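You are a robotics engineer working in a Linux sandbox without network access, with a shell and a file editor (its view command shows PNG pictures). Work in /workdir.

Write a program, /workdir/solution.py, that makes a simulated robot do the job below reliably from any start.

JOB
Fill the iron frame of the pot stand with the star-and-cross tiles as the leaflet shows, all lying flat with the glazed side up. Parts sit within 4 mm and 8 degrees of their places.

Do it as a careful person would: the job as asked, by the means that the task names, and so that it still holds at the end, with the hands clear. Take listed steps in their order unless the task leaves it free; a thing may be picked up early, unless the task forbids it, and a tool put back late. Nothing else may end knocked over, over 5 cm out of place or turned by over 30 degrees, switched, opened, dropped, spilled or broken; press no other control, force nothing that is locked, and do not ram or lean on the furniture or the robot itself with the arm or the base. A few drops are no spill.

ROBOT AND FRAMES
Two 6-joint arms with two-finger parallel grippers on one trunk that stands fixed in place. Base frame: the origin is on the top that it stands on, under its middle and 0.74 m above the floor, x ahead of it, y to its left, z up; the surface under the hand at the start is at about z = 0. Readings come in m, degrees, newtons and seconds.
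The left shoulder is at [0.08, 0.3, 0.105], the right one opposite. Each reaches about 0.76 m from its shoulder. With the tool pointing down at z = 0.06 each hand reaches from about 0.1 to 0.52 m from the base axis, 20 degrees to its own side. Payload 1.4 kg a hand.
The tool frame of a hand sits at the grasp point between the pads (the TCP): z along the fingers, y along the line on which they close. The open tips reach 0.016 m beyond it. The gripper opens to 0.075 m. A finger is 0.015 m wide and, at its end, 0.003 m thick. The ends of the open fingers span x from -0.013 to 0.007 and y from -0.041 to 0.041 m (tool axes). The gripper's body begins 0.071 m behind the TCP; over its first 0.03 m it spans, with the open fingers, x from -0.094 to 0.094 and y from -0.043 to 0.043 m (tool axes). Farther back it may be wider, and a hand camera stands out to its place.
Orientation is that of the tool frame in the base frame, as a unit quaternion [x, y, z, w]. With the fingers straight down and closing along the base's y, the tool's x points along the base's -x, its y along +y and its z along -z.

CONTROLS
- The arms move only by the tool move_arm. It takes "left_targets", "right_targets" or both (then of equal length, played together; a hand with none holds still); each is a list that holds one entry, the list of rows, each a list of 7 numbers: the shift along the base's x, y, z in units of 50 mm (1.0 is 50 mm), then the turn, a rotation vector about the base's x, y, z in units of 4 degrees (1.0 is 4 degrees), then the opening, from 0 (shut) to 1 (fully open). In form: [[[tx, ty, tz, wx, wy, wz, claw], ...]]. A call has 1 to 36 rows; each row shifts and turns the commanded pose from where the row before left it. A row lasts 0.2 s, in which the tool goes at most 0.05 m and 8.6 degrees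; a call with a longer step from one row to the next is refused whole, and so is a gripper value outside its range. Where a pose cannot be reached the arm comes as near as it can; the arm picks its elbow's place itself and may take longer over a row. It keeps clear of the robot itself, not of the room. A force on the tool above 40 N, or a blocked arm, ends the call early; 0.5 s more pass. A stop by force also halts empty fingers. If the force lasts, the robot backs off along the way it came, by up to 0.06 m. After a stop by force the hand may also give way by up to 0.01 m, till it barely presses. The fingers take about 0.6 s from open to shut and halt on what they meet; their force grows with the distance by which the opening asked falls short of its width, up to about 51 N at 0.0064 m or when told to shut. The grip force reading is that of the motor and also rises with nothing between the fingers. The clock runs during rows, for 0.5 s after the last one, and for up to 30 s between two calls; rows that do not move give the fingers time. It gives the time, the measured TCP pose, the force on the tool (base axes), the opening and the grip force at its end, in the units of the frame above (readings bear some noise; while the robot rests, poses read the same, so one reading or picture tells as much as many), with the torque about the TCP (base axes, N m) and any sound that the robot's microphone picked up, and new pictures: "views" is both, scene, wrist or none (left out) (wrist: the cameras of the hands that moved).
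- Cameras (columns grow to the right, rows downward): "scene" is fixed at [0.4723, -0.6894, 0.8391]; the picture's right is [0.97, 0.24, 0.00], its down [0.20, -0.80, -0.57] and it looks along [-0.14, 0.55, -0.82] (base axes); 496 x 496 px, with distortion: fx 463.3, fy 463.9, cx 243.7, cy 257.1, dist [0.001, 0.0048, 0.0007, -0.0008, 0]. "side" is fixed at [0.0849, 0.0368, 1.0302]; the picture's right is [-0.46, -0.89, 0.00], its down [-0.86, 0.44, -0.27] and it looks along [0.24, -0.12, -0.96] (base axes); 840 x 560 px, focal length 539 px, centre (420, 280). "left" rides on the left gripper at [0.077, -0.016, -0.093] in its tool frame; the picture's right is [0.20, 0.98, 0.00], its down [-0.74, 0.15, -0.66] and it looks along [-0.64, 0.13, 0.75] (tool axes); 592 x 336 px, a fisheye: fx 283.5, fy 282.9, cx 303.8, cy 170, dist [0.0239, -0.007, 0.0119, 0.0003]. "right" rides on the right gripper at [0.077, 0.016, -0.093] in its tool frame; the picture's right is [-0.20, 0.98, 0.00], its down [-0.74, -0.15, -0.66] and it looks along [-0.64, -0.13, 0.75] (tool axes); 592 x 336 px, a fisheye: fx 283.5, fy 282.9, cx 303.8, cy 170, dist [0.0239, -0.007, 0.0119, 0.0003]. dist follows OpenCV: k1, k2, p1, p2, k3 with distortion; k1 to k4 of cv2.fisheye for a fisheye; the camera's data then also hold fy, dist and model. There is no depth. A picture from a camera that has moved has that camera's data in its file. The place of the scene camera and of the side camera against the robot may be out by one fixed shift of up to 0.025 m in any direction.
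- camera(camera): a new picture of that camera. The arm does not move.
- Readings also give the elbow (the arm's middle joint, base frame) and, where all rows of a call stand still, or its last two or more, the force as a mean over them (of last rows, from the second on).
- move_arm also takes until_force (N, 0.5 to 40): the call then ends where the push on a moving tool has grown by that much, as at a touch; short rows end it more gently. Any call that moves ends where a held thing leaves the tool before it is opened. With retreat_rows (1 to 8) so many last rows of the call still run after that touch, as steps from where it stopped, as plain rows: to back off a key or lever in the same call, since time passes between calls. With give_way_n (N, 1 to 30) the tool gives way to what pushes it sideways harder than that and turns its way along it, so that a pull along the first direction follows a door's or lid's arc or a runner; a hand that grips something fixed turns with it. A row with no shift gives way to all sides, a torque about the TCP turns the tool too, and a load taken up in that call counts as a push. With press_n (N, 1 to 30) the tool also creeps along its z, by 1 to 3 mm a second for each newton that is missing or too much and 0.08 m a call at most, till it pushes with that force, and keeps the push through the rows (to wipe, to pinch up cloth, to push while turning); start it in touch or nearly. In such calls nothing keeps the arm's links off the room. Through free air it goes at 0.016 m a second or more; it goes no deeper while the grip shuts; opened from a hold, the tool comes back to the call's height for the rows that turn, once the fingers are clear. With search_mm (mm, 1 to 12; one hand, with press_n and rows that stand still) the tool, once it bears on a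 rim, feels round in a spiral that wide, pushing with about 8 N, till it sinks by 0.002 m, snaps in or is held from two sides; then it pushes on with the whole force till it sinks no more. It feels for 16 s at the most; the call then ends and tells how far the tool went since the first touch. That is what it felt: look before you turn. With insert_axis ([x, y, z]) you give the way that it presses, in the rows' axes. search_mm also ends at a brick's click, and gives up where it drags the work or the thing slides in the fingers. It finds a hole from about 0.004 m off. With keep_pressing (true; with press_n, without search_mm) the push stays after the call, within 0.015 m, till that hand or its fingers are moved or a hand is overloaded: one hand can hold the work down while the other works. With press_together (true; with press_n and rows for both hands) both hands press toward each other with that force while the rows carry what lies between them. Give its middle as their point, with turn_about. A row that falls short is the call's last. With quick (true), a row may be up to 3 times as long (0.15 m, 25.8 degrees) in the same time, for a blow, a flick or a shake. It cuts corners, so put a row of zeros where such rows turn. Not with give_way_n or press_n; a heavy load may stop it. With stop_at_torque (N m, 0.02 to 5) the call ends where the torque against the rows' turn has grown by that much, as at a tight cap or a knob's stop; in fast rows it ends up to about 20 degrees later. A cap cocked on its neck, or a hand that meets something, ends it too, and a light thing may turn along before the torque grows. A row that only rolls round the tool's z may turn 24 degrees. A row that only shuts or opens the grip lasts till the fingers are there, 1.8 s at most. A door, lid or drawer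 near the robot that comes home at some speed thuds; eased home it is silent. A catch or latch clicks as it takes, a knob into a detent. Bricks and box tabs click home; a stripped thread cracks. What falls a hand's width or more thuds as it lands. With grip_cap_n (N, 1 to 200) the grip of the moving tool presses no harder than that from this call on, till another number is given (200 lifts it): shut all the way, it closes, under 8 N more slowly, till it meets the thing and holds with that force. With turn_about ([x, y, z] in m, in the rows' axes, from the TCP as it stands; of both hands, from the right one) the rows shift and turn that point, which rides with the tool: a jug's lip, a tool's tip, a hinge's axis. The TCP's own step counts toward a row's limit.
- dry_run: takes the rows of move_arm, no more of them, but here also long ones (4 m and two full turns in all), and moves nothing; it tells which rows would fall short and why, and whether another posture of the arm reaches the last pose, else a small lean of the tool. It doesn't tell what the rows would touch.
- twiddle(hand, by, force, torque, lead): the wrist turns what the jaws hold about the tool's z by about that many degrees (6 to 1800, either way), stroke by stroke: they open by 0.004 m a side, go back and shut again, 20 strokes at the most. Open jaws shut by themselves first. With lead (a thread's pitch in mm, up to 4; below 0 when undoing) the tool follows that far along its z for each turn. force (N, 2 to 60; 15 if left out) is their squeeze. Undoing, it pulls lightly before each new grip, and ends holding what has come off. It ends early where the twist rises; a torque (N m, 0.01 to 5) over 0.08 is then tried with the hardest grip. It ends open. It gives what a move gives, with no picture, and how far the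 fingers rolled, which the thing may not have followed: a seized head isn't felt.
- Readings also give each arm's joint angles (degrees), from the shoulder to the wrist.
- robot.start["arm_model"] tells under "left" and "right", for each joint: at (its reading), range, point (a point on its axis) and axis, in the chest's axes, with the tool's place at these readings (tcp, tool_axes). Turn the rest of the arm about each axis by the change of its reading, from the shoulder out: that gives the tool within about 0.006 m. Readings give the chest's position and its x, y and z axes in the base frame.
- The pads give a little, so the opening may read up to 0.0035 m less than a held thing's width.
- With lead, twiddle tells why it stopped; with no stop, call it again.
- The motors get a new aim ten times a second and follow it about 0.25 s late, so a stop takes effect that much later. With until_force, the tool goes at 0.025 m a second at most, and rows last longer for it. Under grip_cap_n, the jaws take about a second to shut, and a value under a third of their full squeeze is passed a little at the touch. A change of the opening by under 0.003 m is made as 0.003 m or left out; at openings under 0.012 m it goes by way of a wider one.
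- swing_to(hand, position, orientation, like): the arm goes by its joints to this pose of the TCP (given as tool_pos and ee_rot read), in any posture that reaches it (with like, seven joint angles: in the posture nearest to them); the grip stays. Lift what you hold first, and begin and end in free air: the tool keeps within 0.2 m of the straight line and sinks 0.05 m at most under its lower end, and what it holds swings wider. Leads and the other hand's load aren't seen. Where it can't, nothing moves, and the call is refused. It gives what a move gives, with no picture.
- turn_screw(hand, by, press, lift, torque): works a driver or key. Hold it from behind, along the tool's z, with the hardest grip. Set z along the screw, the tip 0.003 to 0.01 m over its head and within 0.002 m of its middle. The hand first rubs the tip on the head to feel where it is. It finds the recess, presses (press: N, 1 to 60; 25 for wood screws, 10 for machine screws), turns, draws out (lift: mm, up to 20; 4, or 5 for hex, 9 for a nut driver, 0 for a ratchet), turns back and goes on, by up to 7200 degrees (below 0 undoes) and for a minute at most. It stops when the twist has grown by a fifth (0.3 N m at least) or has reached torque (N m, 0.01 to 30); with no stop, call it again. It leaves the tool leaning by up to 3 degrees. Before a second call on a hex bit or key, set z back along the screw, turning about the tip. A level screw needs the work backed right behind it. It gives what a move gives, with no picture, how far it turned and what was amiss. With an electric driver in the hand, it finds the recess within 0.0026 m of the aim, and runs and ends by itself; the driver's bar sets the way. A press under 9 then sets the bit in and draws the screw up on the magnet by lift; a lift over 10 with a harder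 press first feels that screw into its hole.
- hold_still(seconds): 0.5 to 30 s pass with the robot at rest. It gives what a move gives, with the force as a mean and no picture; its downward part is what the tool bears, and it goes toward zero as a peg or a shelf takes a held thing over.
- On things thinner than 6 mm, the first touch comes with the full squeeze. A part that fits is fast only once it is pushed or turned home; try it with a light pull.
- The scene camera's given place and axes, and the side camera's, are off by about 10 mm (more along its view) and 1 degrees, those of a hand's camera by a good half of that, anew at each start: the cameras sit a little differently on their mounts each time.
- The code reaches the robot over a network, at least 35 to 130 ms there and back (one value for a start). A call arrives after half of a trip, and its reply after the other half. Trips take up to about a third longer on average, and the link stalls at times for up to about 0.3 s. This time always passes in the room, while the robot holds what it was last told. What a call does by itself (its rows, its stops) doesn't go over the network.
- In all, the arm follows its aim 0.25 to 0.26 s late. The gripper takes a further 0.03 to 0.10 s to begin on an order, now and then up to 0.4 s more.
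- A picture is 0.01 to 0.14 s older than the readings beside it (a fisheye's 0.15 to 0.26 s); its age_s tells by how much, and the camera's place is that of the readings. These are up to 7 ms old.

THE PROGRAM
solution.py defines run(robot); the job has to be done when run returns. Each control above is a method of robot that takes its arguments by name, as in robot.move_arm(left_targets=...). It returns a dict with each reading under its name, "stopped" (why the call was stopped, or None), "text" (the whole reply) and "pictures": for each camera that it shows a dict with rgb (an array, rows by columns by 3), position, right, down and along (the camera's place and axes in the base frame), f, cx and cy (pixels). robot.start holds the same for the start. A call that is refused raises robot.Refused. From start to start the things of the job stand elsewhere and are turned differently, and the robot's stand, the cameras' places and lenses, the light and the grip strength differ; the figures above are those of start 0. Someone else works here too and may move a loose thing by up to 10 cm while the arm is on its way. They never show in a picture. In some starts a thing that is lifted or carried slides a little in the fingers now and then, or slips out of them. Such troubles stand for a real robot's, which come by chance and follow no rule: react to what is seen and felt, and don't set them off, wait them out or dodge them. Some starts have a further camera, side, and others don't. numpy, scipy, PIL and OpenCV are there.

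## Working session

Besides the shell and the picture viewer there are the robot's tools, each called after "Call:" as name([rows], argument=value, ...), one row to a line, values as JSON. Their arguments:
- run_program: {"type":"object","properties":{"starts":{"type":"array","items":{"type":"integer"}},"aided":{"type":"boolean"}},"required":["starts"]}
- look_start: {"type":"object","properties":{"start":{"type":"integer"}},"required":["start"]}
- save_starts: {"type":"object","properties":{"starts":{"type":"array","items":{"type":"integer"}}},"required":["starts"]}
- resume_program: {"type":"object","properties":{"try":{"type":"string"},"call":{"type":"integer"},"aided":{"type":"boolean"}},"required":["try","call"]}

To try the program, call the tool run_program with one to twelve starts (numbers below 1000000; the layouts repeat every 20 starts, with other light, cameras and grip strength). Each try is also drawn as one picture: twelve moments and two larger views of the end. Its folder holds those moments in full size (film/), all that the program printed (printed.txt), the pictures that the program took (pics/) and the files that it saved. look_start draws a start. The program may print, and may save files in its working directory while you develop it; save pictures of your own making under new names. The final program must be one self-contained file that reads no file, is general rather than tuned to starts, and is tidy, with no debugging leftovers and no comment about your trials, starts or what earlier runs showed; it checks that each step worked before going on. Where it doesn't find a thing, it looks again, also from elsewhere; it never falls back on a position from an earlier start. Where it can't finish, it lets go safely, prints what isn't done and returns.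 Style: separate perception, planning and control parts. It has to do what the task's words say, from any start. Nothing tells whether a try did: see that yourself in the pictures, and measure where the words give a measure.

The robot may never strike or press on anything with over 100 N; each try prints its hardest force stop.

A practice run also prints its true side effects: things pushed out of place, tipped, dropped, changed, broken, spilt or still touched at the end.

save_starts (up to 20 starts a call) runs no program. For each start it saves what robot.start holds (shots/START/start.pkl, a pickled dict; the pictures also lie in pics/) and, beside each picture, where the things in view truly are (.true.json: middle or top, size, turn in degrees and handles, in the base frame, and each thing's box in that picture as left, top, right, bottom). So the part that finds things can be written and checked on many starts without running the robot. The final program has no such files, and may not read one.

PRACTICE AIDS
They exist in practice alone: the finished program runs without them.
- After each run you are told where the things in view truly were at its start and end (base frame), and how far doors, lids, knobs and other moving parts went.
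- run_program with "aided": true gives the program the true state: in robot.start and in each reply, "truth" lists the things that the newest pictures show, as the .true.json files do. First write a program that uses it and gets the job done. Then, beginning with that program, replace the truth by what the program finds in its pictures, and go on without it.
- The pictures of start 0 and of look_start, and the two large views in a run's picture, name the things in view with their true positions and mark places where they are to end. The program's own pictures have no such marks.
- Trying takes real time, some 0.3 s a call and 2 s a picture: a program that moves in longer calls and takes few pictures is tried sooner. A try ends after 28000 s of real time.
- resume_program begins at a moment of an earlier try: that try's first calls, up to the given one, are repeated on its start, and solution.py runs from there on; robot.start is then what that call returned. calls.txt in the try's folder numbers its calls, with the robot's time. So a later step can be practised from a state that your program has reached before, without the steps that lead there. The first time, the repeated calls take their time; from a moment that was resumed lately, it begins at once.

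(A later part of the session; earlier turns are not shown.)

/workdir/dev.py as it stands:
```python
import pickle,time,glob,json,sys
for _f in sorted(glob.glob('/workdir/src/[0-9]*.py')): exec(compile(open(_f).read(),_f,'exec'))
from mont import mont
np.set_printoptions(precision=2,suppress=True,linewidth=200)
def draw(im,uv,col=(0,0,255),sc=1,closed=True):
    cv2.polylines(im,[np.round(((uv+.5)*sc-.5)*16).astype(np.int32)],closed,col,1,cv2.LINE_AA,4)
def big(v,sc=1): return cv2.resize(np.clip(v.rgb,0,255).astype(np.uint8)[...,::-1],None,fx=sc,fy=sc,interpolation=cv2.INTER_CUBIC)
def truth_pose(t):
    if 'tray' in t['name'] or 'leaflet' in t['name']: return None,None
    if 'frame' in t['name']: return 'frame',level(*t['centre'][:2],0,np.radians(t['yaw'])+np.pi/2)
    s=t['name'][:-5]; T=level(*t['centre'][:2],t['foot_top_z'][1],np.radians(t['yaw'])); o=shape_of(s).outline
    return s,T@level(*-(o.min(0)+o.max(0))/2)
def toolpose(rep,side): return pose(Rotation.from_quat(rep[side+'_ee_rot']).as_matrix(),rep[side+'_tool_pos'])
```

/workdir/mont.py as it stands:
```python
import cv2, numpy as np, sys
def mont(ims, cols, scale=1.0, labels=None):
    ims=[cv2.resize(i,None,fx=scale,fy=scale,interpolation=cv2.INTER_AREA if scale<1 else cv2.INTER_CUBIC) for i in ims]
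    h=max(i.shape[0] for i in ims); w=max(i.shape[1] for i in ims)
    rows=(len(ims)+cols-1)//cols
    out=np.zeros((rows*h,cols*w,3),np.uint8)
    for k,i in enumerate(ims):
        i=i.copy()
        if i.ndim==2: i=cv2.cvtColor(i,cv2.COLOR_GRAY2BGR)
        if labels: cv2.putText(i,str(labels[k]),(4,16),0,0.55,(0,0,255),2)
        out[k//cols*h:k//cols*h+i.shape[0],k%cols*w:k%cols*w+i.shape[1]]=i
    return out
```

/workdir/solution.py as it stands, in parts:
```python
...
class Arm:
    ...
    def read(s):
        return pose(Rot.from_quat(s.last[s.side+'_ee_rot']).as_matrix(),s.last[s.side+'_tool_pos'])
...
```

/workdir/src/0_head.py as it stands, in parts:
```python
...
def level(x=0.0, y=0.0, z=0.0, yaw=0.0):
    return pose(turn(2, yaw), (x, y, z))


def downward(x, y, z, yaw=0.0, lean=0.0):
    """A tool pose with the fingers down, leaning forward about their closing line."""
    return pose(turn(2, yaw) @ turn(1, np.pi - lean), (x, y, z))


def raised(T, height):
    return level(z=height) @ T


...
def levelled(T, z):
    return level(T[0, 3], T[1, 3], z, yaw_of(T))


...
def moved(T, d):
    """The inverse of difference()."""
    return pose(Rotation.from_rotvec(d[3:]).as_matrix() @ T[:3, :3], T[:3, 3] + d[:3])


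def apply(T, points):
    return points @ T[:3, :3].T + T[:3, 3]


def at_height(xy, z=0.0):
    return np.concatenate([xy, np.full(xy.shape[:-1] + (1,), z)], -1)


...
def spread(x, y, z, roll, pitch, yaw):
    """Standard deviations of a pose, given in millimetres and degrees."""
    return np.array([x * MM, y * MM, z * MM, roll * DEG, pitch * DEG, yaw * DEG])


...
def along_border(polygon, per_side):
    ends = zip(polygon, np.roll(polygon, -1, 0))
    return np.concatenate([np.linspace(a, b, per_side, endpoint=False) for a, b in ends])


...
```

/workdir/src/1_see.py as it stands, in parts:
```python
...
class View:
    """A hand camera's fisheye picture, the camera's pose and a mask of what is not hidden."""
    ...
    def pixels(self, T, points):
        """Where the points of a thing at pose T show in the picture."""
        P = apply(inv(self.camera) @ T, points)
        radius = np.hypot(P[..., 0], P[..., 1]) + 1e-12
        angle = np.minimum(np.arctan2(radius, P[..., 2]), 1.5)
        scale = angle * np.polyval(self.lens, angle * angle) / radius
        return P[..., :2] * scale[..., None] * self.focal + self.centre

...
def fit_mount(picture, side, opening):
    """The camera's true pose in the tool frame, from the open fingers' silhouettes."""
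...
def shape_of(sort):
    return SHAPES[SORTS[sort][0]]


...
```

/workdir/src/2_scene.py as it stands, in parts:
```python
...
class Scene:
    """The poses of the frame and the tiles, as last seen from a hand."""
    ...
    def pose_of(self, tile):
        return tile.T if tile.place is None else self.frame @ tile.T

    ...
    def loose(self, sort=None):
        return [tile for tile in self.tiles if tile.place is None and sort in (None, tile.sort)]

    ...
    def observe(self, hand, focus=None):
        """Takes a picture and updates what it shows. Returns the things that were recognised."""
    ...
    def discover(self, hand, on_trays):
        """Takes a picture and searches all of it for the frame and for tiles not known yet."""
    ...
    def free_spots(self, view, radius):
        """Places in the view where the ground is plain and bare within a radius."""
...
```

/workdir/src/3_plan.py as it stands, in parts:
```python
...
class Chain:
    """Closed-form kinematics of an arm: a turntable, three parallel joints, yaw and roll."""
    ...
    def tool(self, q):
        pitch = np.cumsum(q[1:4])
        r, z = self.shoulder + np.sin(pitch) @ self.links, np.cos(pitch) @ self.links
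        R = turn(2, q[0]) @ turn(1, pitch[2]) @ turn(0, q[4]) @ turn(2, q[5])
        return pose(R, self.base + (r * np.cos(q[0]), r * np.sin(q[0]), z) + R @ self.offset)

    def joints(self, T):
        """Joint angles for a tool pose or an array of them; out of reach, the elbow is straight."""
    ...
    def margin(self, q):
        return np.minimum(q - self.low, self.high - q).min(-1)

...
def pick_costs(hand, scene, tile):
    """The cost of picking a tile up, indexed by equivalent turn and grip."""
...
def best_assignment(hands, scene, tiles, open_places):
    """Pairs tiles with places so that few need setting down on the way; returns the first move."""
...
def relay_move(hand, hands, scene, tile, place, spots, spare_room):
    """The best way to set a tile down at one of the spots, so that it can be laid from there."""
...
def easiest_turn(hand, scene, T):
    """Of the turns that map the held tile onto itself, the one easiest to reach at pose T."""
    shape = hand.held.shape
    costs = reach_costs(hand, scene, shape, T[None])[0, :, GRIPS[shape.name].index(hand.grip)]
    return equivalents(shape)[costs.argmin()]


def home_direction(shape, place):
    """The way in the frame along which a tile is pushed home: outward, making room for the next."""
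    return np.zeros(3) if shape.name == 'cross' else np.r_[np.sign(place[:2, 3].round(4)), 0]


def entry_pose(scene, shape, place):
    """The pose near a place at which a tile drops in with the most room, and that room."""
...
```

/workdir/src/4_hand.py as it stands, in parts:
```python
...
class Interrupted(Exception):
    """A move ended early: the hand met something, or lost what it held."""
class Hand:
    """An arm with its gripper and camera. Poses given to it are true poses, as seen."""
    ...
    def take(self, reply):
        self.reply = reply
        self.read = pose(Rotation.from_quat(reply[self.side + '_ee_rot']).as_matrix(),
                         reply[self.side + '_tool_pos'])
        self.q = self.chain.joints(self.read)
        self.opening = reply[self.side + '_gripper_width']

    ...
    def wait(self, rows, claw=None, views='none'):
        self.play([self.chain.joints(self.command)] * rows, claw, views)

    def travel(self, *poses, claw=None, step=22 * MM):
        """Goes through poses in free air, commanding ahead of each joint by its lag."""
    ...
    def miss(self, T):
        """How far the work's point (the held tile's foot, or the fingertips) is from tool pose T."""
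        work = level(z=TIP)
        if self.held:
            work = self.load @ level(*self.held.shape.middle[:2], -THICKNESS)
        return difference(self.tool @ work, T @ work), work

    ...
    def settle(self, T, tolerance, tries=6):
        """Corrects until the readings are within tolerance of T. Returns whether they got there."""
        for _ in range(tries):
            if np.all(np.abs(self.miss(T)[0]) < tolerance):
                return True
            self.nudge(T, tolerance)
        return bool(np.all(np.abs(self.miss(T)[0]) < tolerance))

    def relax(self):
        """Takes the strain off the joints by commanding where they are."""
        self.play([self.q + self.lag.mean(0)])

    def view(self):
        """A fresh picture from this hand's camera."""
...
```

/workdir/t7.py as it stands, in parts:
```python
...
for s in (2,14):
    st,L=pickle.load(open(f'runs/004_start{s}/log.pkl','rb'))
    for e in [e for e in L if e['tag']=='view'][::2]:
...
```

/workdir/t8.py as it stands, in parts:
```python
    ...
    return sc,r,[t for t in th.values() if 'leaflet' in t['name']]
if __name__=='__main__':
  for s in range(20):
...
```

```bash
cd /workdir; python - <<'E'
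import pickle,numpy as np
st=pickle.load(open('shots/0/start.pkl','rb'))
def ray(c,u,v):
    p=st['pictures'][c]; return p['position'],(u-p['cx'])/p['f']*p['right']+(v-p['cy'])/p['f']*p['down']+p['along']
for a,b in [((372,128),(0,163)),((345,490),(440,0)),((360,300),(235,80))]:
    p,d=ray('scene',*a); q,e=ray('side',*b); t=np.linalg.solve(np.c_[d[[0,2]],-e[[0,2]]],(q-p)[[0,2]]); print((p+t[0]*d).round(3),(q+t[1]*e).round(3))
E
cat > src/5_job.py <<'E'
# =============================================================================
# Control: the job
# =============================================================================

LOOSE_AIM = spread(1.0, 1.0, 1.2, 1.5, 1.5, 1.0)
FINE_AIM = spread(0.35, 0.35, 0.7, 1.2, 1.2, 0.4)
LOOK_HEIGHT = 0.13
# Viewpoints of the right hand as (distance, heading in degrees) from its shoulder; the left mirrors them.
VIEWPOINTS = ((0.32, -40), (0.32, -8), (0.32, 25), (0.32, 52), (0.42, 45), (0.42, 20), (0.42, -8),
              (0.42, -35), (0.21, -40), (0.21, 5), (0.21, 50))


class Setback(Exception):
    """A step did not work out; the job looks again and plans anew."""


class Job:
    def __init__(self, robot):
        self.right, self.left = self.hands = Hand(robot, 'right'), Hand(robot, 'left')
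        self.scene = Scene()
        self.busy = None

    # ---- looking round ----

    def viewpoint(self, hand, distance, degrees):
        heading = degrees * DEG * (1 if hand is self.right else -1)
        x, y = hand.chain.base[:2] + distance * np.array([np.cos(heading), np.sin(heading)])
        return downward(x, y, LOOK_HEIGHT, heading, (10 if distance > 0.35 else 0) * DEG)

    def park(self, hand):
        self.go(hand, self.viewpoint(hand, 0.28, -5))

    def use(self, hand):
        """Sends the other hand out of the way."""
        if self.busy not in (None, hand):
            other, self.busy = self.busy, None
            self.park(other)
        self.busy = hand

    def go(self, hand, T, claw=None):
        """Rises first if need be, crosses over and comes down on T."""
        height = max(T[2, 3], min(hand.tool[2, 3], LAID_TOP + LIFT + 2 * TIP), LAID_TOP + LIFT + TIP - BITE)
        way = [raised(P, height - P[2, 3]) for P in (hand.tool, T) if P[2, 3] < height - 3 * MM]
        if hand.tool[2, 3] < height - 3 * MM and hand.tool[2, 3] > LAID_TOP + LIFT:
            way = way[1:]
        hand.travel(*way, T, claw=claw)

    def calibrate(self, hand):
        """Finds how the camera sits on the hand, from a picture of its fingers before a bright ground."""
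        best = 0.0
        for distance, degrees in VIEWPOINTS[:4] if hand is self.right else VIEWPOINTS[2::-1]:
            self.go(hand, self.viewpoint(hand, distance, degrees), FULL_OPENING)
            hand.wait(1, views='wrist')
            mount, share = fit_mount(hand.reply['pictures'][hand.side], hand.side, hand.opening)
            if share > best:
                hand.mount, best = mount, share
            if best > 0.85:
                break

    def missing(self, sorts):
        return self.scene.frame is None or any(
            sum(tile.sort == sort for tile in self.scene.tiles) < len(LEAFLET[sort]) for sort in sorts)

    def survey(self):
        """Each hand calibrates its camera and looks over its side of the table."""
        sorts = list(LEAFLET)
        for hand, wanted, order in ((self.left, sorts[2:], (2, 3, 4, 5, 10, 1)),
                                    (self.right, sorts[:2], (0, 1, 2, 5, 6, 7, 8, 9, 3, 4))):
            self.use(hand)
            self.calibrate(hand)
            for k in order:
                self.go(hand, self.viewpoint(hand, *VIEWPOINTS[k]))
                self.scene.discover(hand, on_trays=True)
                lacking = any(len(self.scene.loose(sort)) < len(LEAFLET[sort]) for sort in wanted)
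                if not lacking and (hand is self.left or self.scene.frame is not None):
                    break

    def search(self, sort, near):
        """Looks for a missing tile or the frame, first close to where it was, then everywhere."""
        looks = [(hand, self.viewpoint(hand, *point)) for hand in self.hands for point in VIEWPOINTS]
        looks.sort(key=lambda look: norm(apply(look[1], np.array([0.02, 0, 0.11]))[:2] - near[:2])
                   + (0.06 if look[0] is not self.busy else 0))
        for hand, T in looks:
            self.use(hand)
            self.go(hand, T, FULL_OPENING)
            seen = self.scene.discover(hand, on_trays=False)
            if ('frame' in seen) if sort is None else not self.missing([sort]):
                return True
        return False

    # ---- picking up ----

    def see(self, hand, tile):
        """Looks at a tile that is about to be picked up; forgets it if it is not there."""
        if tile not in self.scene.observe(hand, tile):
            self.scene.tiles.remove(tile)
            self.last_lost = self.scene.pose_of(tile)[:3, 3]
            raise Setback(f'the {tile.sort} tile is not where it was')

    def pick(self, move):
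        hand, tile, grip, scene = move.hand, move.tile, move.grip, self.scene

        def goal(height=0.0):
            return raised(scene.pose_of(tile) @ move.pick_turn @ grip.tool, height)

        self.use(hand)
        self.go(hand, goal(LIFT), FULL_OPENING)
        self.see(hand, tile)
        hover = BITE + 5 * MM
        hand.travel(goal(hover))
        for _ in range(4):
            hand.settle(goal(hover), LOOSE_AIM, 3)
            self.see(hand, tile)
            if np.all(np.abs(hand.miss(goal(hover))[0]) < spread(3, 3, 3, 3, 3, 3)):
                break
        hand.wait(2, claw=grip.width + 16 * MM)
        hand.travel(goal(1.5 * MM), step=4 * MM)
        for _ in range(3):
            hand.settle(goal(), LOOSE_AIM * 0.7, 4)
            scene.observe(hand, tile)
            if np.all(np.abs(hand.miss(goal())[0]) < spread(1.5, 1.5, 1.3, 2.5, 2.5, 2.5)):
                break
        load = inv(hand.tool) @ scene.pose_of(tile) @ move.pick_turn
        hand.wait(4, claw=0)
        if abs(hand.opening - grip.width) > 5 * MM:
            self.let_go(hand, grip)
            raise Setback(f'the fingers did not close on the {tile.sort} tile as planned')
        scene.tiles.remove(tile)
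        hand.held, hand.grip, hand.load, tile.place = tile, grip, load, None
        hand.travel(raised(hand.tool, LIFT), step=10 * MM)
        self.see_held(hand)

    def see_held(self, hand):
        seen = self.scene.observe(hand)
        if hand.opening < hand.grip.width - 6 * MM:
            raise Interrupted('the fingers are empty')
        return seen

    def let_go(self, hand, grip):
        """Opens the fingers a little and draws them straight up."""
        hand.wait(3, claw=grip.width + 8 * MM)
        hand.held = None
        hand.travel(raised(hand.tool, 14 * MM), step=7 * MM)
        hand.travel(raised(hand.tool, LIFT), claw=FULL_OPENING)

    # ---- putting down ----

    def tool_for(self, hand, T, height=0.0):
        """The tool pose that brings the held tile to a height above pose T."""
        return raised(T, height) @ inv(hand.load)

    def set_down(self, move):
        """Rests the held tile at a free spot, to be picked up in another way."""
        hand, tile = move.hand, move.tile
        spot = move.spot @ easiest_turn(hand, self.scene, move.spot)
        self.go(hand, self.tool_for(hand, spot, LIFT))
        self.see_held(hand)
        hand.travel(self.tool_for(hand, spot, 3 * MM), step=8 * MM)
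        hand.travel(self.tool_for(hand, spot, -TRAY_FLOOR - MM), step=2.5 * MM)
        hand.relax()
        rest = hand.tool @ hand.load
        tile.T, tile.on_tray, tile.flat = levelled(rest, rest[2, 3]), False, True
        self.scene.tiles.append(tile)
        self.let_go(hand, hand.grip)
        self.see(hand, tile)

    def see_frame(self, hand):
        if 'frame' not in self.see_held(hand):
            raise Setback('the frame is not where it was')

    def lay(self, move):
        hand, tile, scene = move.hand, move.tile, self.scene
        shape = tile.shape
        spin = easiest_turn(hand, scene, scene.frame @ move.place)
        entry = entry_pose(scene, shape, move.place)[0]

        def goal(local, height):
            return self.tool_for(hand, scene.frame @ local @ spin, height)

        self.go(hand, goal(entry, LIFT))
        self.see_frame(hand)
        above = THICKNESS + 2.5 * MM
        aim = LOOSE_AIM if shape.name in ('corner', 'edge') else FINE_AIM
        seat = BITE + 1.5 * MM - (LAID_TOP - FRAME_RIM if shape.name in ('corner', 'edge') else 0)
        hand.travel(goal(entry, above + 2 * MM), step=5 * MM)
        for attempt in range(6):
            for _ in range(6):
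                hand.settle(goal(entry, above), aim, 4)
                self.see_frame(hand)
                entry, room = entry_pose(scene, shape, move.place)
                if np.all(np.abs(hand.miss(goal(entry, above))[0]) < 1.7 * aim):
                    break
            for height in THICKNESS + np.array([0.7, -1.2, -3.5]) * MM:
                hand.settle(goal(entry, height), aim, 3)
            self.see_frame(hand)
            foot = (inv(scene.frame) @ hand.tool @ hand.load @ level(*shape.middle))[2, 3] - THICKNESS
            if foot < LAID_TOP - 1.8 * MM:
                break
            hand.travel(goal(entry, above + 2 * MM), step=5 * MM)
            self.see_frame(hand)
        else:
            raise Setback(f'the {tile.sort} tile does not go into its place')
        hand.travel(goal(entry, seat + MM), step=2 * MM)
        hand.settle(goal(entry, seat), LOOSE_AIM, 2)
        push = home_direction(shape, move.place)
        if push.any():
            home = level(*(push * (1.2 if shape.name == 'star' else 2.5) * MM)) @ move.place
            hand.travel(goal(home, seat), step=1.5 * MM)
            hand.settle(goal(home, seat), LOOSE_AIM * 0.6, 2)
        self.see_held(hand)
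        tile.place, tile.flat = move.place, True
        tile.T = levelled(inv(scene.frame) @ hand.tool @ hand.load, LAID_TOP)
        scene.tiles.append(tile)
        self.let_go(hand, hand.grip)
        self.see(hand, tile)

    # ---- the whole ----

    def plan_relay(self, tile, place):
        """Looks for bare ground at which the tile can change hands or be gripped anew."""
        hand = min(self.hands, key=lambda h: pick_costs(h, self.scene, tile).min() + (h is self.left) * 0.5)
        looks = (3, 4, 10) if tile.T[1, 3] > self.scene.frame[1, 3] else (0, 1, 8, 9)
        for k in looks:
            self.use(hand)
            self.go(hand, self.viewpoint(hand, *VIEWPOINTS[k]), FULL_OPENING)
            self.scene.observe(hand)
            spots, spare = self.scene.free_spots(hand.view(), tile.shape.radius + 6 * MM)
            if len(spots):
                move = relay_move(hand, self.hands, self.scene, tile, place, spots, spare)
                if np.isfinite(move.cost):
                    return move
        raise Setback(f'no way to reach the {tile.sort} tile')

    def open_places(self, sort):
        return [p for p in LEAFLET[sort] if not any(tile.place is p for tile in self.scene.tiles)]

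    def step(self, sort):
        """Brings one tile of a sort into the frame, or nearer to it."""
        if self.missing([sort]):
            self.search(sort, self.last_lost)
        tiles = self.scene.loose(sort)
        if not tiles:
            raise Setback(f'no {sort} tile in sight')
        move, direct = best_assignment(self.hands, self.scene, tiles, self.open_places(sort))
        if not direct:
            move = self.plan_relay(move.tile, move.place)
        self.pick(move)
        if direct:
            self.lay(move)
        else:
            self.set_down(move)

    def run(self):
        self.last_lost = np.array([0.35, 0.0, 0.0])
        self.survey()
        for sort in LEAFLET:
            for _ in range(len(LEAFLET[sort]) + 4):
                if not self.open_places(sort):
                    break
                try:
                    self.step(sort)
                except (Setback, Interrupted) as trouble:
                    print('Setback:', trouble)
                    hand = self.busy
                    if hand.held:
                        self.last_lost = hand.tool[:3, 3]
                        if hand.opening > 4 * MM:
                            return
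                        hand.held = None
        self.park(self.busy)


def run(robot):
    Job(robot).run()
E
cat > devwrap.py <<'E'


# ---- development logging ----
import pickle, time, traceback, sys
_run = run
class _Robot:
    def __init__(s, r): s.r = r; s.start = r.start; s.Refused = r.Refused; s.log = []; s.t = 0; s.npic = 0
    def move_arm(s, **kw):
        rep = s.r.move_arm(**kw); s.t = rep['time']; _STATE['truth'] = rep.get('truth') or _STATE.get('truth')
        keep = dict(rep); keep['pictures'] = {k: dict(p, rgb=cv2.imencode('.png', p['rgb'])[1]) for k, p in rep['pictures'].items()}
        s.log.append((kw, keep)); return rep
_STATE = {'events': []}
def _note(*a):
    r = _STATE['robot']; _STATE['events'].append((len(r.log), r.t) + a)
def _wrap(cls, name, after=None):
    f = getattr(cls, name)
    def g(self, *a, **k):
        if after is None:
            _note('call', name, ' '.join(str(getattr(x, 'side', '')) + (' %s %s lean%.0f cost%.1f' % (x.hand.side, x.tile.sort, np.degrees(np.arccos(-x.grip.tool[2, 2])), x.cost) if isinstance(x, Move) else '') for x in a))
        out = f(self, *a, **k)
        if after: after(self, out, *a)
        return out
    setattr(cls, name, g)
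def _obs(sc, seen, hand, *a):
    _note('obs', dict(side=hand.side, tool=hand.tool, mount=hand.mount, error=hand.error.copy(), frame=sc.frame, load=hand.load if hand.held else None,
        held=hand.held.sort if hand.held else None, lag=hand.lag.copy(), caller=sys._getframe(2).f_code.co_name,
        tiles=[(t.sort, sc.pose_of(t), t.place, t.flat, t in seen) for t in sc.tiles],
        seen=[(t if t == 'frame' else t.sort, s.T, s.quality, s.seen, t is hand.held) for t, s in seen.items()]))
def _settle(h, ok, T, tol, *a): _note('settle', ok, h.miss(T)[0])
for _n in ('survey', 'search', 'pick', 'lay', 'set_down', 'let_go', 'plan_relay', 'park', 'tamp', 'finish', 'inspect', 'turn_over', 'recover'):
    if hasattr(Job, _n): _wrap(Job, _n)
_wrap(Scene, 'observe', _obs); _wrap(Scene, 'discover', _obs); _wrap(Hand, 'settle', _settle)
def run(robot):
    r = _STATE['robot'] = _Robot(robot)
    try: _run(r)
    except Exception: traceback.print_exc(file=sys.stdout)
    finally:
        pickle.dump((robot.start, r.log, _STATE['events']), open('log.pkl', 'wb')); print('calls', len(r.log), 'time', r.t)
E
cat > build.sh <<'E'
#!/bin/bash
cd /workdir; cat src/[0-9]*.py > solution.py; [ "$1" = final ] || cat devwrap.py >> solution.py; python -c "import ast;ast.parse(open('solution.py').read())"; wc -l solution.py
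E
chmod +x build.sh; ./build.sh; python -m pyflakes solution.py 2>&1 | head
```

```text
[ 0.509 -0.307  0.537] [0.509 0.296 0.537]
[ 0.529 -0.624  0.48 ] [ 0.529 -0.219  0.48 ]
[ 0.521 -0.481  0.5  ] [0.521 0.05  0.5  ]
1490 solution.py
python3.13: No module named pyflakes
```

Call:
run_program(starts=[2], aided=true)

```text
start 2: the program ran to its end; ended at 220 s after 111 calls; force stops 0; side effects: tiling corner1 is still touched; picture: runs/005_start2/film.png
truly, at the start (base frame, m): iron tile frame middle [0.396, -0.223, 0.009], turned -85.0 degrees; teal edge tile middle [0.273, -0.451, 0.014], turned -94.0 degrees; yellow corner tile middle [0.344, -0.574, 0.014], turned -96.0 degrees; cream star tile middle [0.422, 0.118, 0.014], turned -90.0 degrees; teal edge tile middle [0.342, -0.449, 0.014], turned -87.0 degrees; yellow corner tile middle [0.416, -0.57, 0.014], turned -81.0 degrees; yellow corner tile middle [0.482, -0.573, 0.014], turned -90.0 degrees; teal edge tile middle [0.411, -0.451, 0.014], turned -92.0 degrees; blue star tile middle [0.427, -0.022, 0.014], turned -83.0 degrees; blue star tile middle [0.246, 0.112, 0.014], turned -97.0 degrees; teal edge tile middle [0.48, -0.448, 0.014], turned -85.0 degrees; cream star tile middle [0.251, -0.028, 0.014], turned -76.0 degrees; yellow corner tile middle [0.279, -0.571, 0.014], turned -86.0 degrees; teal cross tile middle [0.337, 0.045, 0.014], turned -83.0 degrees; edge tile tray middle [0.375, -0.5, 0.007], turned -90.0 degrees; star tile tray middle [0.337, 0.045, 0.007], turned -88.0 degrees
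truly, at the end (base frame, m): iron tile frame middle [0.398, -0.288, 0.009], turned -91.0 degrees; teal edge tile middle [0.27, -0.456, 0.014], turned -87.0 degrees; yellow corner tile middle [0.309, -0.465, 0.014], turned -65.0 degrees; cream star tile middle [0.422, 0.118, 0.014], turned -90.0 degrees; teal edge tile middle [0.341, -0.461, 0.014], turned -90.0 degrees; yellow corner tile middle [0.385, -0.614, 0.014], turned -80.0 degrees; yellow corner tile middle [0.476, -0.589, 0.014], turned -93.0 degrees; teal edge tile middle [0.354, -0.595, 0.014], turned -39.0 degrees; blue star tile middle [0.427, -0.022, 0.014], turned -83.0 degrees; blue star tile middle [0.246, 0.112, 0.014], turned -97.0 degrees; teal edge tile middle [0.422, -0.591, 0.014], turned -41.0 degrees; cream star tile middle [0.251, -0.028, 0.014], turned -76.0 degrees; yellow corner tile middle [0.445, -0.235, 0.015], turned -180.0 degrees; teal cross tile middle [0.337, 0.045, 0.014], turned -83.0 degrees; edge tile tray middle [0.372, -0.516, 0.007], turned -93.0 degrees; star tile tray middle [0.337, 0.045, 0.007], turned -88.0 degrees
Setback: the yellow corner tile is not where it was
Setback: the yellow corner tile is not where it was
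Setback: the frame is not where it was
calls 111 time 219.6
```

```bash
cd /workdir; cat > ev.py <<'E'
from dev import *
def load(path):
    st,log,ev=pickle.load(open(path+'/log.pkl','rb')); return st,log,ev
def pic(log,i):
    side,p=list(log[i][1]['pictures'].items())[0]; return side,dict(p,rgb=cv2.imdecode(p['rgb'],1))
def overlay(log,e,sc=1):
    o=e[3]; side,p=pic(log,e[0]-1); v=View(p,o['tool']@o['mount']); im=big(v,sc)
    for s,T,pl,fl,seen in o['tiles']:
        if norm(T[:3,3]-v.camera[:3,3])<.4: draw(im,v.pixels(T,at_height(shape_of(s).outline)),(0,255,0) if seen else (0,0,255),sc)
    if o['held']: draw(im,v.pixels(o['tool']@o['load'],at_height(shape_of(o['held']).outline)),(255,0,255) if any(s[4] for s in o['seen']) else (0,0,255),sc)
    if o['frame'] is not None: draw(im,v.pixels(o['frame'],at_height(along_border(np.array([[1,1],[-1,1],[-1,-1],[1,-1]])*FRAME_OUTER,12),FRAME_RIM)),(0,255,0) if any(s[0]=='frame' for s in o['seen']) else (0,0,255),sc)
    cv2.putText(im,str(e[0]),(4,16),0,.55,(0,0,255),2); return im
def short(s): return s if s=='frame' else s[0]+s.split()[1][:2]
def show(path,a=0,b=1e9,settle=False):
    st,log,ev=load(path)
    for e in ev:
        if not a<=e[0]<=b: continue
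        if e[2]=='call': print(e[0],'%.0fs'%e[1],'==',*e[3:])
        elif e[2]=='settle':
            if settle: print(e[0],'   settle',e[3],(e[4]*[1e3,1e3,1e3,57,57,57]).round(1))
        else:
            o=e[3]; print(e[0],' ',o['caller'],o['side'][0],(o['tool'][:3,3]*1e3).round(1),'err',(o['error']*[1e3,57,57]).round(1),' '.join('%s%s%.2f/%.1f'%(short(s[0]),'*'*s[4],s[2],s[3]) for s in o['seen']),
              '' if o['load'] is None else 'load %s w%.1f'%((o['load'][:3,3]*1e3).round(1),log[e[0]-1][1][o['side']+'_gripper_width']*1e3))
    for i,(kw,r) in enumerate(log):
        if r['stopped'] and a<=i<=b: print(i+1,'stopped',r['stopped'])
def sheet(path,idx,cols=3,sc=1,raw=False):
    st,log,ev=load(path); ims=[(big(View(pic(log,e[0]-1)[1],np.eye(4)),sc) if raw else overlay(log,e,sc))[:int(290*sc)] for e in ev if e[2]=='obs' and e[0] in idx]; cv2.imwrite('v/a.png',mont(ims,cols))
if __name__=='__main__':
    p='runs/'+sys.argv[1]
    if sys.argv[2]=='pic': sheet(p,[int(x) for x in sys.argv[3].split(',')],*[int(x) for x in sys.argv[4:]])
    else: show(p,*[int(x) for x in sys.argv[2:]])
E
python ev.py 005_start2 0 999 1
```

```text
0 0s == survey 
4   survey l [350.9 164.6 130.1] err [1.9 0.1 2.7] tcr0.93/1.0 cst0.96/1.0 cst0.96/1.0 
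6   survey l [257.4  47.8 125.5] err [-1.8  0.5  2.8] tcr0.94/0.9 cst0.96/1.0 bst0.95/0.8 bst0.95/0.8 
6 20s == park left
11   survey r [ 305.  -505.4  131.2] err [ 2.2  1.3 -4.3] ted0.96/1.0 ted0.95/1.0 yco0.92/1.0 yco0.90/1.0 yco0.92/1.0 
13   survey r [ 376.3 -345.6  129.4] err [ 1.5  1.3 -4.4] ted0.95/0.8 ted0.90/1.0 yco0.95/1.0 yco0.94/1.0 yco0.92/1.0 
15   survey r [ 350.1 -165.8  128.4] err [ 0.4  0.9 -4.2] frame1.00/0.7 tcr0.90/1.0 
17   survey r [ 453.3 -158.3  132.6] err [ 0.3  0.9 -3.9] bst0.95/1.0 
19   survey r [ 474.7 -358.3  127.9] err [ 4.2  1.4 -4.3] ted0.92/0.8 ted0.94/1.0 yco0.94/1.0 yco0.93/1.0 
21   survey r [ 402.8 -542.5  128.2] err [ 1.1  1.3 -5.7] ted0.97/0.8 yco0.95/1.0 yco0.86/1.0 
23   survey r [ 223.  -434.   130.5] err [ 0.7  0.9 -4.5] ted0.94/1.0 yco0.93/1.0 yco0.94/1.0 yco0.93/1.0 
23 89s == pick  right yellow corner lean0 cost0.5
25   see r [ 284.  -550.4   59.6] err [-2.   0.4 -6.1] yco0.91/1.0 yco0.96/1.0 
27    settle True [-0.3  1.   0.1  0.2 -0.1 -0.4]
28   see r [ 283.  -552.6   42.7] err [-2.2  0.5 -6.6] yco0.90/1.0 yco0.96/1.0 
34    settle True [-0.  -0.4  0.1 -0.   0.2 -0.3]
35   pick r [ 282.4 -550.9   32.6] err [-1.4  0.5 -6.3] yco0.86/0.9 yco0.95/0.7 ted0.95/1.0 
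38   see_held r [ 282.5 -551.    61.5] err [ 0.2  1.2 -4.8] ted0.94/1.0 yco*0.88/0.6 load [17.8  4.7 10.9] w8.4
38 112s == lay  right yellow corner lean0 cost0.5
40   see_held r [ 455.9 -168.4   63. ] err [ 0.1  0.8 -4.7] frame0.76/0.6 yco*0.90/0.6 load [18.6  5.1  9.1] w8.4
43    settle True [-0.   0.4 -0.   0.2 -0.4  0.1]
44   see_held r [ 460.8 -167.8   50. ] err [ 0.1  0.7 -4.7] frame0.80/0.6 yco*0.90/0.6 load [18.9  5.2  8.4] w8.4
46    settle True [-0.2 -0.3  0.   0.7  0.   0.1]
48    settle True [ 0.3  0.8  0.1  1.1 -0.1 -0. ]
49    settle True [ 0.5  0.6  0.1  1.  -0.  -0. ]
50   see_held r [ 461.3 -169.8   42.5] err [ 0.   0.6 -4.7] frame0.80/0.6 yco*0.89/0.6 load [19.1  5.4  8.1] w8.4
53    settle False [ 3.9  0.6  1.6  0.2 -1.  -0.3]
56    settle False [ 9.6  2.7 -0.1 -0.1 -2.4 -0. ]
57   see_held r [ 459.8 -165.7   34.2] err [-0.   0.5 -4.7] frame0.82/0.6 yco*0.88/0.6 load [19.3  5.4  7.9] w8.4
57 137s == let_go right 
61   see r [ 460.7 -165.4   52.5] err [ 1.6  0.7 -4.2] frame1.00/0.8 yco0.88/1.0 
61 142s == pick  right yellow corner lean16 cost0.6
63   see r [ 385.5 -562.8   29.9] err [-0.   0.3 -5.4] yco0.90/0.7 
63 148s == search  
65   search r [ 385.6 -557.2   90. ] err [ 1.5  0.9 -4. ] ted0.95/1.0 ted0.89/1.0 yco0.93/1.0 
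65 152s == pick  right yellow corner lean8 cost0.3
67   see r [ 322.2 -559.7   37.5] err [ 2.3  1.3 -3.7] yco0.83/1.0 ted0.93/1.0 
67 160s == search  
69   search r [ 277.5 -511.5   99.2] err [ 1.9  1.5 -3.9] ted0.96/1.0 ted0.95/0.9 ted0.90/1.0 yco0.93/1.0 yco0.92/1.0 
69 164s == pick  right yellow corner lean0 cost0.4
71   see r [ 285.  -606.1   36.4] err [-1.3  2.  -5.1] yco0.90/1.0 ted0.78/0.2 
75    settle False [25.7  9.9  8.3 -0.8 -4.4  1.3]
76   see r [ 288.3 -601.    34. ] err [-1.5  1.9 -6.5] yco0.91/1.0 
79    settle False [27.5 12.4  7.8  0.6 -4.   1.6]
80   see r [ 288.7 -600.7   33.9] err [-1.6  1.9 -7. ] yco0.90/1.0 ted0.73/0.2 
83    settle False [16.4  3.1 11.6 -1.6 -4.1 -0.1]
84   see r [ 300.2 -591.9   29.8] err [-1.8  2.1 -6.5] yco0.81/1.0 ted0.87/0.8 yco0.90/0.5 
87    settle False [13.2  1.  15.  -1.9 -3.4 -1.6]
88   see r [ 301.1 -591.2   27.5] err [-1.9  2.3 -6.5] yco0.84/1.0 ted0.87/0.9 yco0.87/0.6 
94    settle False [14.8  0.8  7.  -2.3 -3.2 -0.4]
95   pick r [ 299.7 -590.4   23.7] err [-1.9  2.5 -6.6] yco0.88/1.0 ted0.89/0.9 yco0.88/0.6 
99    settle False [ 8.6  1.2  6.6 -2.1 -1.7 -1.9]
100   pick r [ 301.3 -589.2   23.1] err [-1.9  2.5 -6.6] yco0.87/1.0 ted0.88/0.8 yco0.91/0.5 
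104    settle False [11.4  0.2  5.9 -2.7 -2.  -0.4]
105   pick r [ 299.4 -588.8   23.2] err [-1.7  2.5 -6.8] yco0.87/1.0 ted0.88/0.8 yco0.91/0.4 
108   see_held r [ 280.7 -598.6   34.4] err [-1.7  2.5 -6.8] yco*0.84/0.6 load [25.  -5.7 -0.7] w8.6
108 214s == lay  right yellow corner lean0 cost0.4
111   see_held r [ 305.4 -470.5   25.8] err [-2.7  1.6 -4.2] ted0.75/0.9 ted0.93/0.9 yco*0.90/0.6 load [23.2 -5.9  2.3] w8.6
```

View /workdir/runs/005_start2/film.png

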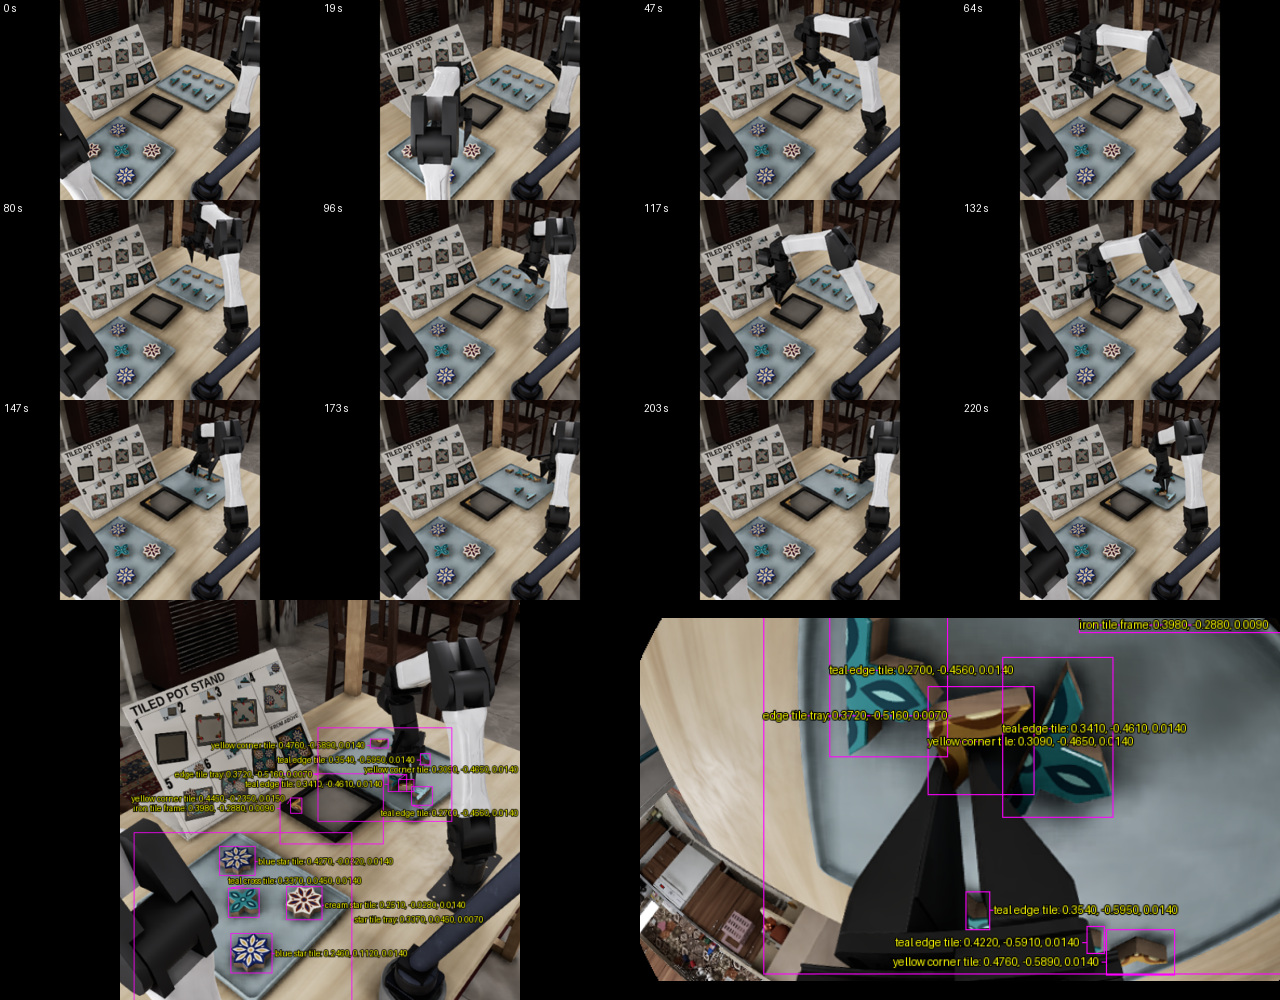

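```bash
cd /workdir; python - <<'E'
from ev import *
st,log,ev=load('runs/005_start2'); ch=Chain(st['arm_model']['right'],np.array(st['chest position'])); C=toolpose(st,'right')
for i,(kw,r) in enumerate(log[:66]):
    if 'right_targets' not in kw: continue
    mq=[]
    for row in kw['right_targets'][0]: C=moved(C,np.r_[np.array(row[:3])*.05,np.array(row[3:6])*4*DEG]); mq.append(ch.joints(C))
    if i>36 or i%4==0: print(i+1,len(mq),ch.joints(C)/DEG,(ch.joints(C)-ch.joints(toolpose(r,'right')))/DEG,'%.1f'%(ch.margin(np.array(mq)).min()/DEG),r['right_ft_force'],r['text'].split('\n')[0][:150] if 'short' in r['text'] or 'reach' in r['text'] else '')
print(log[51][1]['text'])
E
```

```text
9 1 [-39.66  21.29  64.6   94.61  -0.45   0.54] [ 0.16  0.89 -1.17  0.81 -0.2   0.23] 7.2 [-4.0, 3.4, -2.9] 
13 1 [-7.13 25.63 59.91 99.41  1.71  1.34] [ 0.47  0.87 -0.93  0.51  0.4   0.74] 2.4 [-5.4, 0.2, -3.1] 
17 1 [ 19.99  43.43  29.57 101.27   0.48  -0.33] [-0.23  1.26 -0.91 -0.44 -0.53 -0.45] 0.5 [-7.1, -1.4, -2.8] 
21 1 [-34.79  42.75  31.04 100.61   1.85  -0.22] [-0.09  1.29 -1.87  1.12  0.26 -0.64] 1.2 [-5.5, 4.0, -2.3] 
25 1 [-42.65  26.95  75.01  83.96   0.41 -48.42] [-0.42  1.01  0.83 -0.79 -0.4  -0.71] 17.8 [1.3, 0.0, 2.0] 
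29 2 [-43.02  28.94  76.02  82.17   1.24 -48.76] [-0.35  0.83  0.83 -0.77  0.61 -0.38] 19.6 [-0.6, 1.3, 1.2] 
33 2 [-42.92  27.74  77.19  80.47   0.02 -47.83] [-0.24 -1.24  0.34 -0.59 -0.45  0.46] 21.3 [3.0, -2.1, -0.9] 
37 4 [-42.98  26.29  71.15  87.66  -0.16 -49.01] [-0.32 -1.16 -1.19  0.88 -0.47 -0.52] 14.1 [-0.9, 1.4, -2.6] 
38 1 [-42.98  26.29  71.15  87.66  -0.16 -49.01] [-0.31 -1.07 -1.27  0.88 -0.47 -0.51] 14.1 [-0.4, 0.3, -2.3] 
39 24 [13.6  38.21 54.08 93.11  3.27 96.42] [ 0.04  1.1  -1.24  0.79  0.44  1.03] 8.7 [-6.4, -2.3, -2.7] 
40 1 [13.6  38.21 54.08 93.11  3.27 96.42] [-0.    1.03 -1.13  0.61  0.24  0.41] 8.7 [-6.9, -2.1, -2.7] 
41 4 [12.78 40.31 53.36 91.24  1.42 95.93] [-0.42  1.25 -1.34 -0.51 -0.53  0.11] 9.8 [-7.8, -0.5, -1.6] 
42 2 [12.78 40.64 53.36 90.99  2.37 96.57] [-0.38  0.67 -0.38 -0.77  0.17  0.62] 10.8 [-7.0, -0.3, -2.3] 
43 2 [12.78 40.64 53.36 92.85  1.62 96.57] [-0.35  0.76 -0.56  0.63 -0.41  0.57] 8.9 [-4.9, -0.9, -0.7] 
44 1 [12.78 40.64 53.36 92.85  1.62 96.57] [-0.35  0.78 -0.6   0.65 -0.41  0.57] 8.9 [-4.6, -0.6, -1.9] 
45 2 [12.78 40.64 54.97 91.12  2.82 95.35] [-0.26  0.85  0.88 -0.84  0.75 -0.4 ] 10.6 [0.1, 1.5, 1.7] 
46 2 [12.78 40.64 55.42 90.61  3.05 95.35] [-0.25  0.91  0.76 -0.73  0.8  -0.56] 11.2 [0.3, 0.8, 2.5] 
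47 2 [12.78 40.96 55.42 90.61  3.05 95.35] [-0.25  1.06  0.78 -0.71  0.41 -0.42] 11.2 [-0.2, -0.3, 2.5] 
48 2 [12.78 40.96 55.42 90.61  1.96 95.35] [-0.26  1.08  0.6  -0.63 -0.59 -0.43] 11.2 [0.0, 0.4, 1.7] 
49 2 [12.78 40.96 55.96 89.93  1.73 95.35] [-0.26  1.18  0.45 -0.62 -0.76 -0.42] 11.8 [1.2, 0.3, 1.2] 
50 1 [12.78 40.96 55.96 89.93  1.73 95.35] [-0.25  1.11  0.39 -0.49 -0.76 -0.41] 11.8 [1.6, 0.9, 2.2] 
51 5 [12.39 41.52 56.98 88.43  1.35 94.65] [-0.45  1.47  0.54 -1.38 -0.52 -0.73] 12.3 [-1.9, 0.4, 2.3] 
52 2 [12.39 41.91 56.98 87.45  2.38 94.65] [-0.4   1.05  0.64 -2.2   0.49 -0.29] 14.3 [-1.1, -0.1, 4.1] 
53 2 [12.39 39.72 56.98 87.34  2.38 95.91] [-0.36 -1.11  0.64 -2.26  0.56  0.86] 14.4 [1.0, 0.6, 1.7] 
54 9 [13.71 43.31 52.4  90.67  2.23 96.67] [ 0.63  0.97 -1.16 -1.52  0.51  1.11] 11.1 [-7.1, -3.1, -2.0] 
55 2 [13.71 43.31 52.4  88.4   0.67 96.67] [ 0.59  0.98 -1.2  -3.67 -0.97  1.07] 13.4 [-8.5, -3.1, -0.6] 
56 2 [13.71 43.31 52.4  88.3   0.14 96.67] [ 0.6   0.9  -1.13 -3.77 -1.08  1.04] 13.5 [-8.9, -3.8, -1.1] 
57 1 [13.71 43.31 52.4  88.3   0.14 96.67] [ 0.59  0.89 -1.14 -3.76 -1.08  1.03] 13.5 [-9.1, -3.3, -1.2] 
58 3 [13.71 43.31 52.4  88.3   0.14 96.67] [ 0.67  0.95 -1.24 -4.06 -1.2   1.1 ] 13.5 [-2.0, -1.7, 0.6] time: 138.7
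59 4 [13.29 41.81 49.86 95.8   0.86 96.23] [ 0.11 -4.23  5.69 -5.19 -0.67  0.64] 6.0 [-7.0, -2.6, -1.3] time: 139.9
60 3 [ 13.26  46.92  35.35 101.27   1.04  96.19] [ 0.02  1.   -8.7   0.36 -0.53  0.53] 0.5 [-5.6, -1.9, -0.7] time: 141.2
61 1 [ 13.26  46.92  35.35 101.27   1.04  96.19] [ 0.    0.99 -8.67  0.33 -0.53  0.52] 0.5 [-6.4, -1.5, -1.8] 
62 20 [-36.41  37.92  53.28  80.43  12.02  41.65] [-0.27 -0.98 -6.3   2.34 -5.   -1.02] 2.4 [6.2, -1.8, 2.6] 
63 1 [-36.41  37.92  53.28  80.43  12.02  41.65] [-0.27 -1.01 -6.27  2.37 -5.   -0.76] 21.3 [6.6, -2.0, 1.4] 
64 13 [-34.62  45.81  25.68 101.27  -0.2   -0.68] [  0.62   9.87 -25.36  15.7   -8.07  -0.48] 0.5 [6.1, -3.7, 2.0] 
65 1 [-34.62  45.81  25.68 101.27  -0.2   -0.68] [  0.51  10.21 -26.15  16.39  -7.97   0.04] 0.5 [5.9, -4.0, 1.4] 
66 10 [-39.21  32.2   64.82  80.91  -4.29 -34.65] [  0.94   9.19 -18.23  15.8   -5.55   1.  ] 9.2 [0.7, 0.6, 2.0] 
time: 130.7
left_tool_pos: [0.336, 0.3251, 0.1319]
left_ee_rot: [-0.039, 0.999, -0.003, 0.025]
left_ft_force: [1.3, -0.9, 0.0]
left_ft_torque: [0.0, 0.09, -0.04]
left_gripper_width: 0.075
left_grip_force: 0.0
left_joint angles: [-5.3, 8.0, 0.0, 94.0, 75.0, 89.6, -0.8]
left_elbow: [0.1172, 0.305, 0.366]
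right_tool_pos: [0.4593, -0.1702, 0.0325]
right_ee_rot: [0.655, 0.753, -0.058, -0.022]
right_ft_force: [-1.1, -0.1, 4.1]
right_ft_torque: [0.0, 0.0, -0.11]
right_gripper_width: 0.0084
right_grip_force: 53.3
right_joint angles: [12.7, 40.9, 0.0, 70.1, 75.9, 91.8, 94.9]
right_elbow: [0.2481, -0.257, 0.305]
right joints allow a turn about the tool's z of: [20.0, -220.0]
chest position: [0.0002, -0.0001, 0.1049]
chest axes: [[1.0, 0.0, 0.0001], [0.0, 1.0, 0.0], [-0.0001, 0.0, 1.0]]
```

```bash
cd /workdir; python - <<'E'
from ev import *
st,log,ev=load('runs/005_start2')
known=('time','left_','right_','chest','right joints allow','left joints allow','truth')
for i,(kw,r) in enumerate(log):
    x=[l for l in r['text'].split('\n') if not l.startswith(known) and 'png' not in l]
    if x and i<72: print(i+1,x)
print([k for k in log[57][1]])
for i in (56,57,58,59): print(np.array(log[i][0]['right_targets'][0]),log[i][1]['right_tool_pos'],log[i][1]['right_gripper_width'])
E
python ev.py 005_start2 pic 35,38,40,50,57,61 2 2; python -c "
import cv2;i=cv2.imread('/workdir/v/a.png');cv2.imwrite('/workdir/v/a.png',cv2.resize(i,None,fx=.7,fy=.7,interpolation=cv2.INTER_AREA))"
```

```text
58 ["right hand out of reach, approached as far as the arm can: row 1 (row 1: the arm can't take that pose from this posture; short by 0.0 m and 4.0 degrees)"]
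59 ['right hand out of reach, approached as far as the arm can: row 3 (row 3: joint 4 at its end (1 is at the shoulder); short by 0.008 m and 0.0 degrees)']
60 ['right hand out of reach, approached as far as the arm can: row 1 (row 1: joint 4 at its end (1 is at the shoulder); short by 0.024 m and 1.0 degrees)']
['stopped', 'text', 'time', 'left_tool_pos', 'left_ee_rot', 'left_ft_force', 'left_mean force', 'left_ft_torque', 'left_gripper_width', 'left_grip_force', 'left_joint angles', 'left_elbow', 'right_tool_pos', 'right_ee_rot', 'right_ft_force', 'right_mean force', 'right_ft_torque', 'right_gripper_width', 'right_grip_force', 'right_joint angles', 'right_elbow', 'right hand out of reach, approached as far as the arm can', "right joints allow a turn about the tool's z of", 'chest position', 'chest axes', 'truth', 'pictures']
[[ 0.  0.  0.  0. -0.  0.  0.]] [0.4598, -0.1657, 0.0342] 0.0084
[[ 0.    0.    0.    0.   -0.   -0.    0.23]
 [ 0.    0.    0.    0.    0.    0.    0.23]
 [ 0.    0.    0.    0.    0.    0.    0.23]] [0.4584, -0.167, 0.0343] 0.0173
[[-0.3  -0.18  0.16 -0.38  0.86  0.02  0.23]
 [-0.04 -0.01  0.15 -0.01  0.03  0.    0.23]
 [ 0.   -0.    0.15  0.02 -0.1   0.    0.23]
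 [ 0.    0.    0.    0.    0.    0.    0.23]] [0.4599, -0.1661, 0.0496] 0.0173
[[ 0.38  0.08  0.37  0.07 -0.48  0.01  1.  ]
 [ 0.23  0.05  0.1   0.12 -0.49  0.    1.  ]
 [ 0.    0.    0.    0.    0.    0.    1.  ]] [0.4607, -0.1655, 0.0508] 0.075
```

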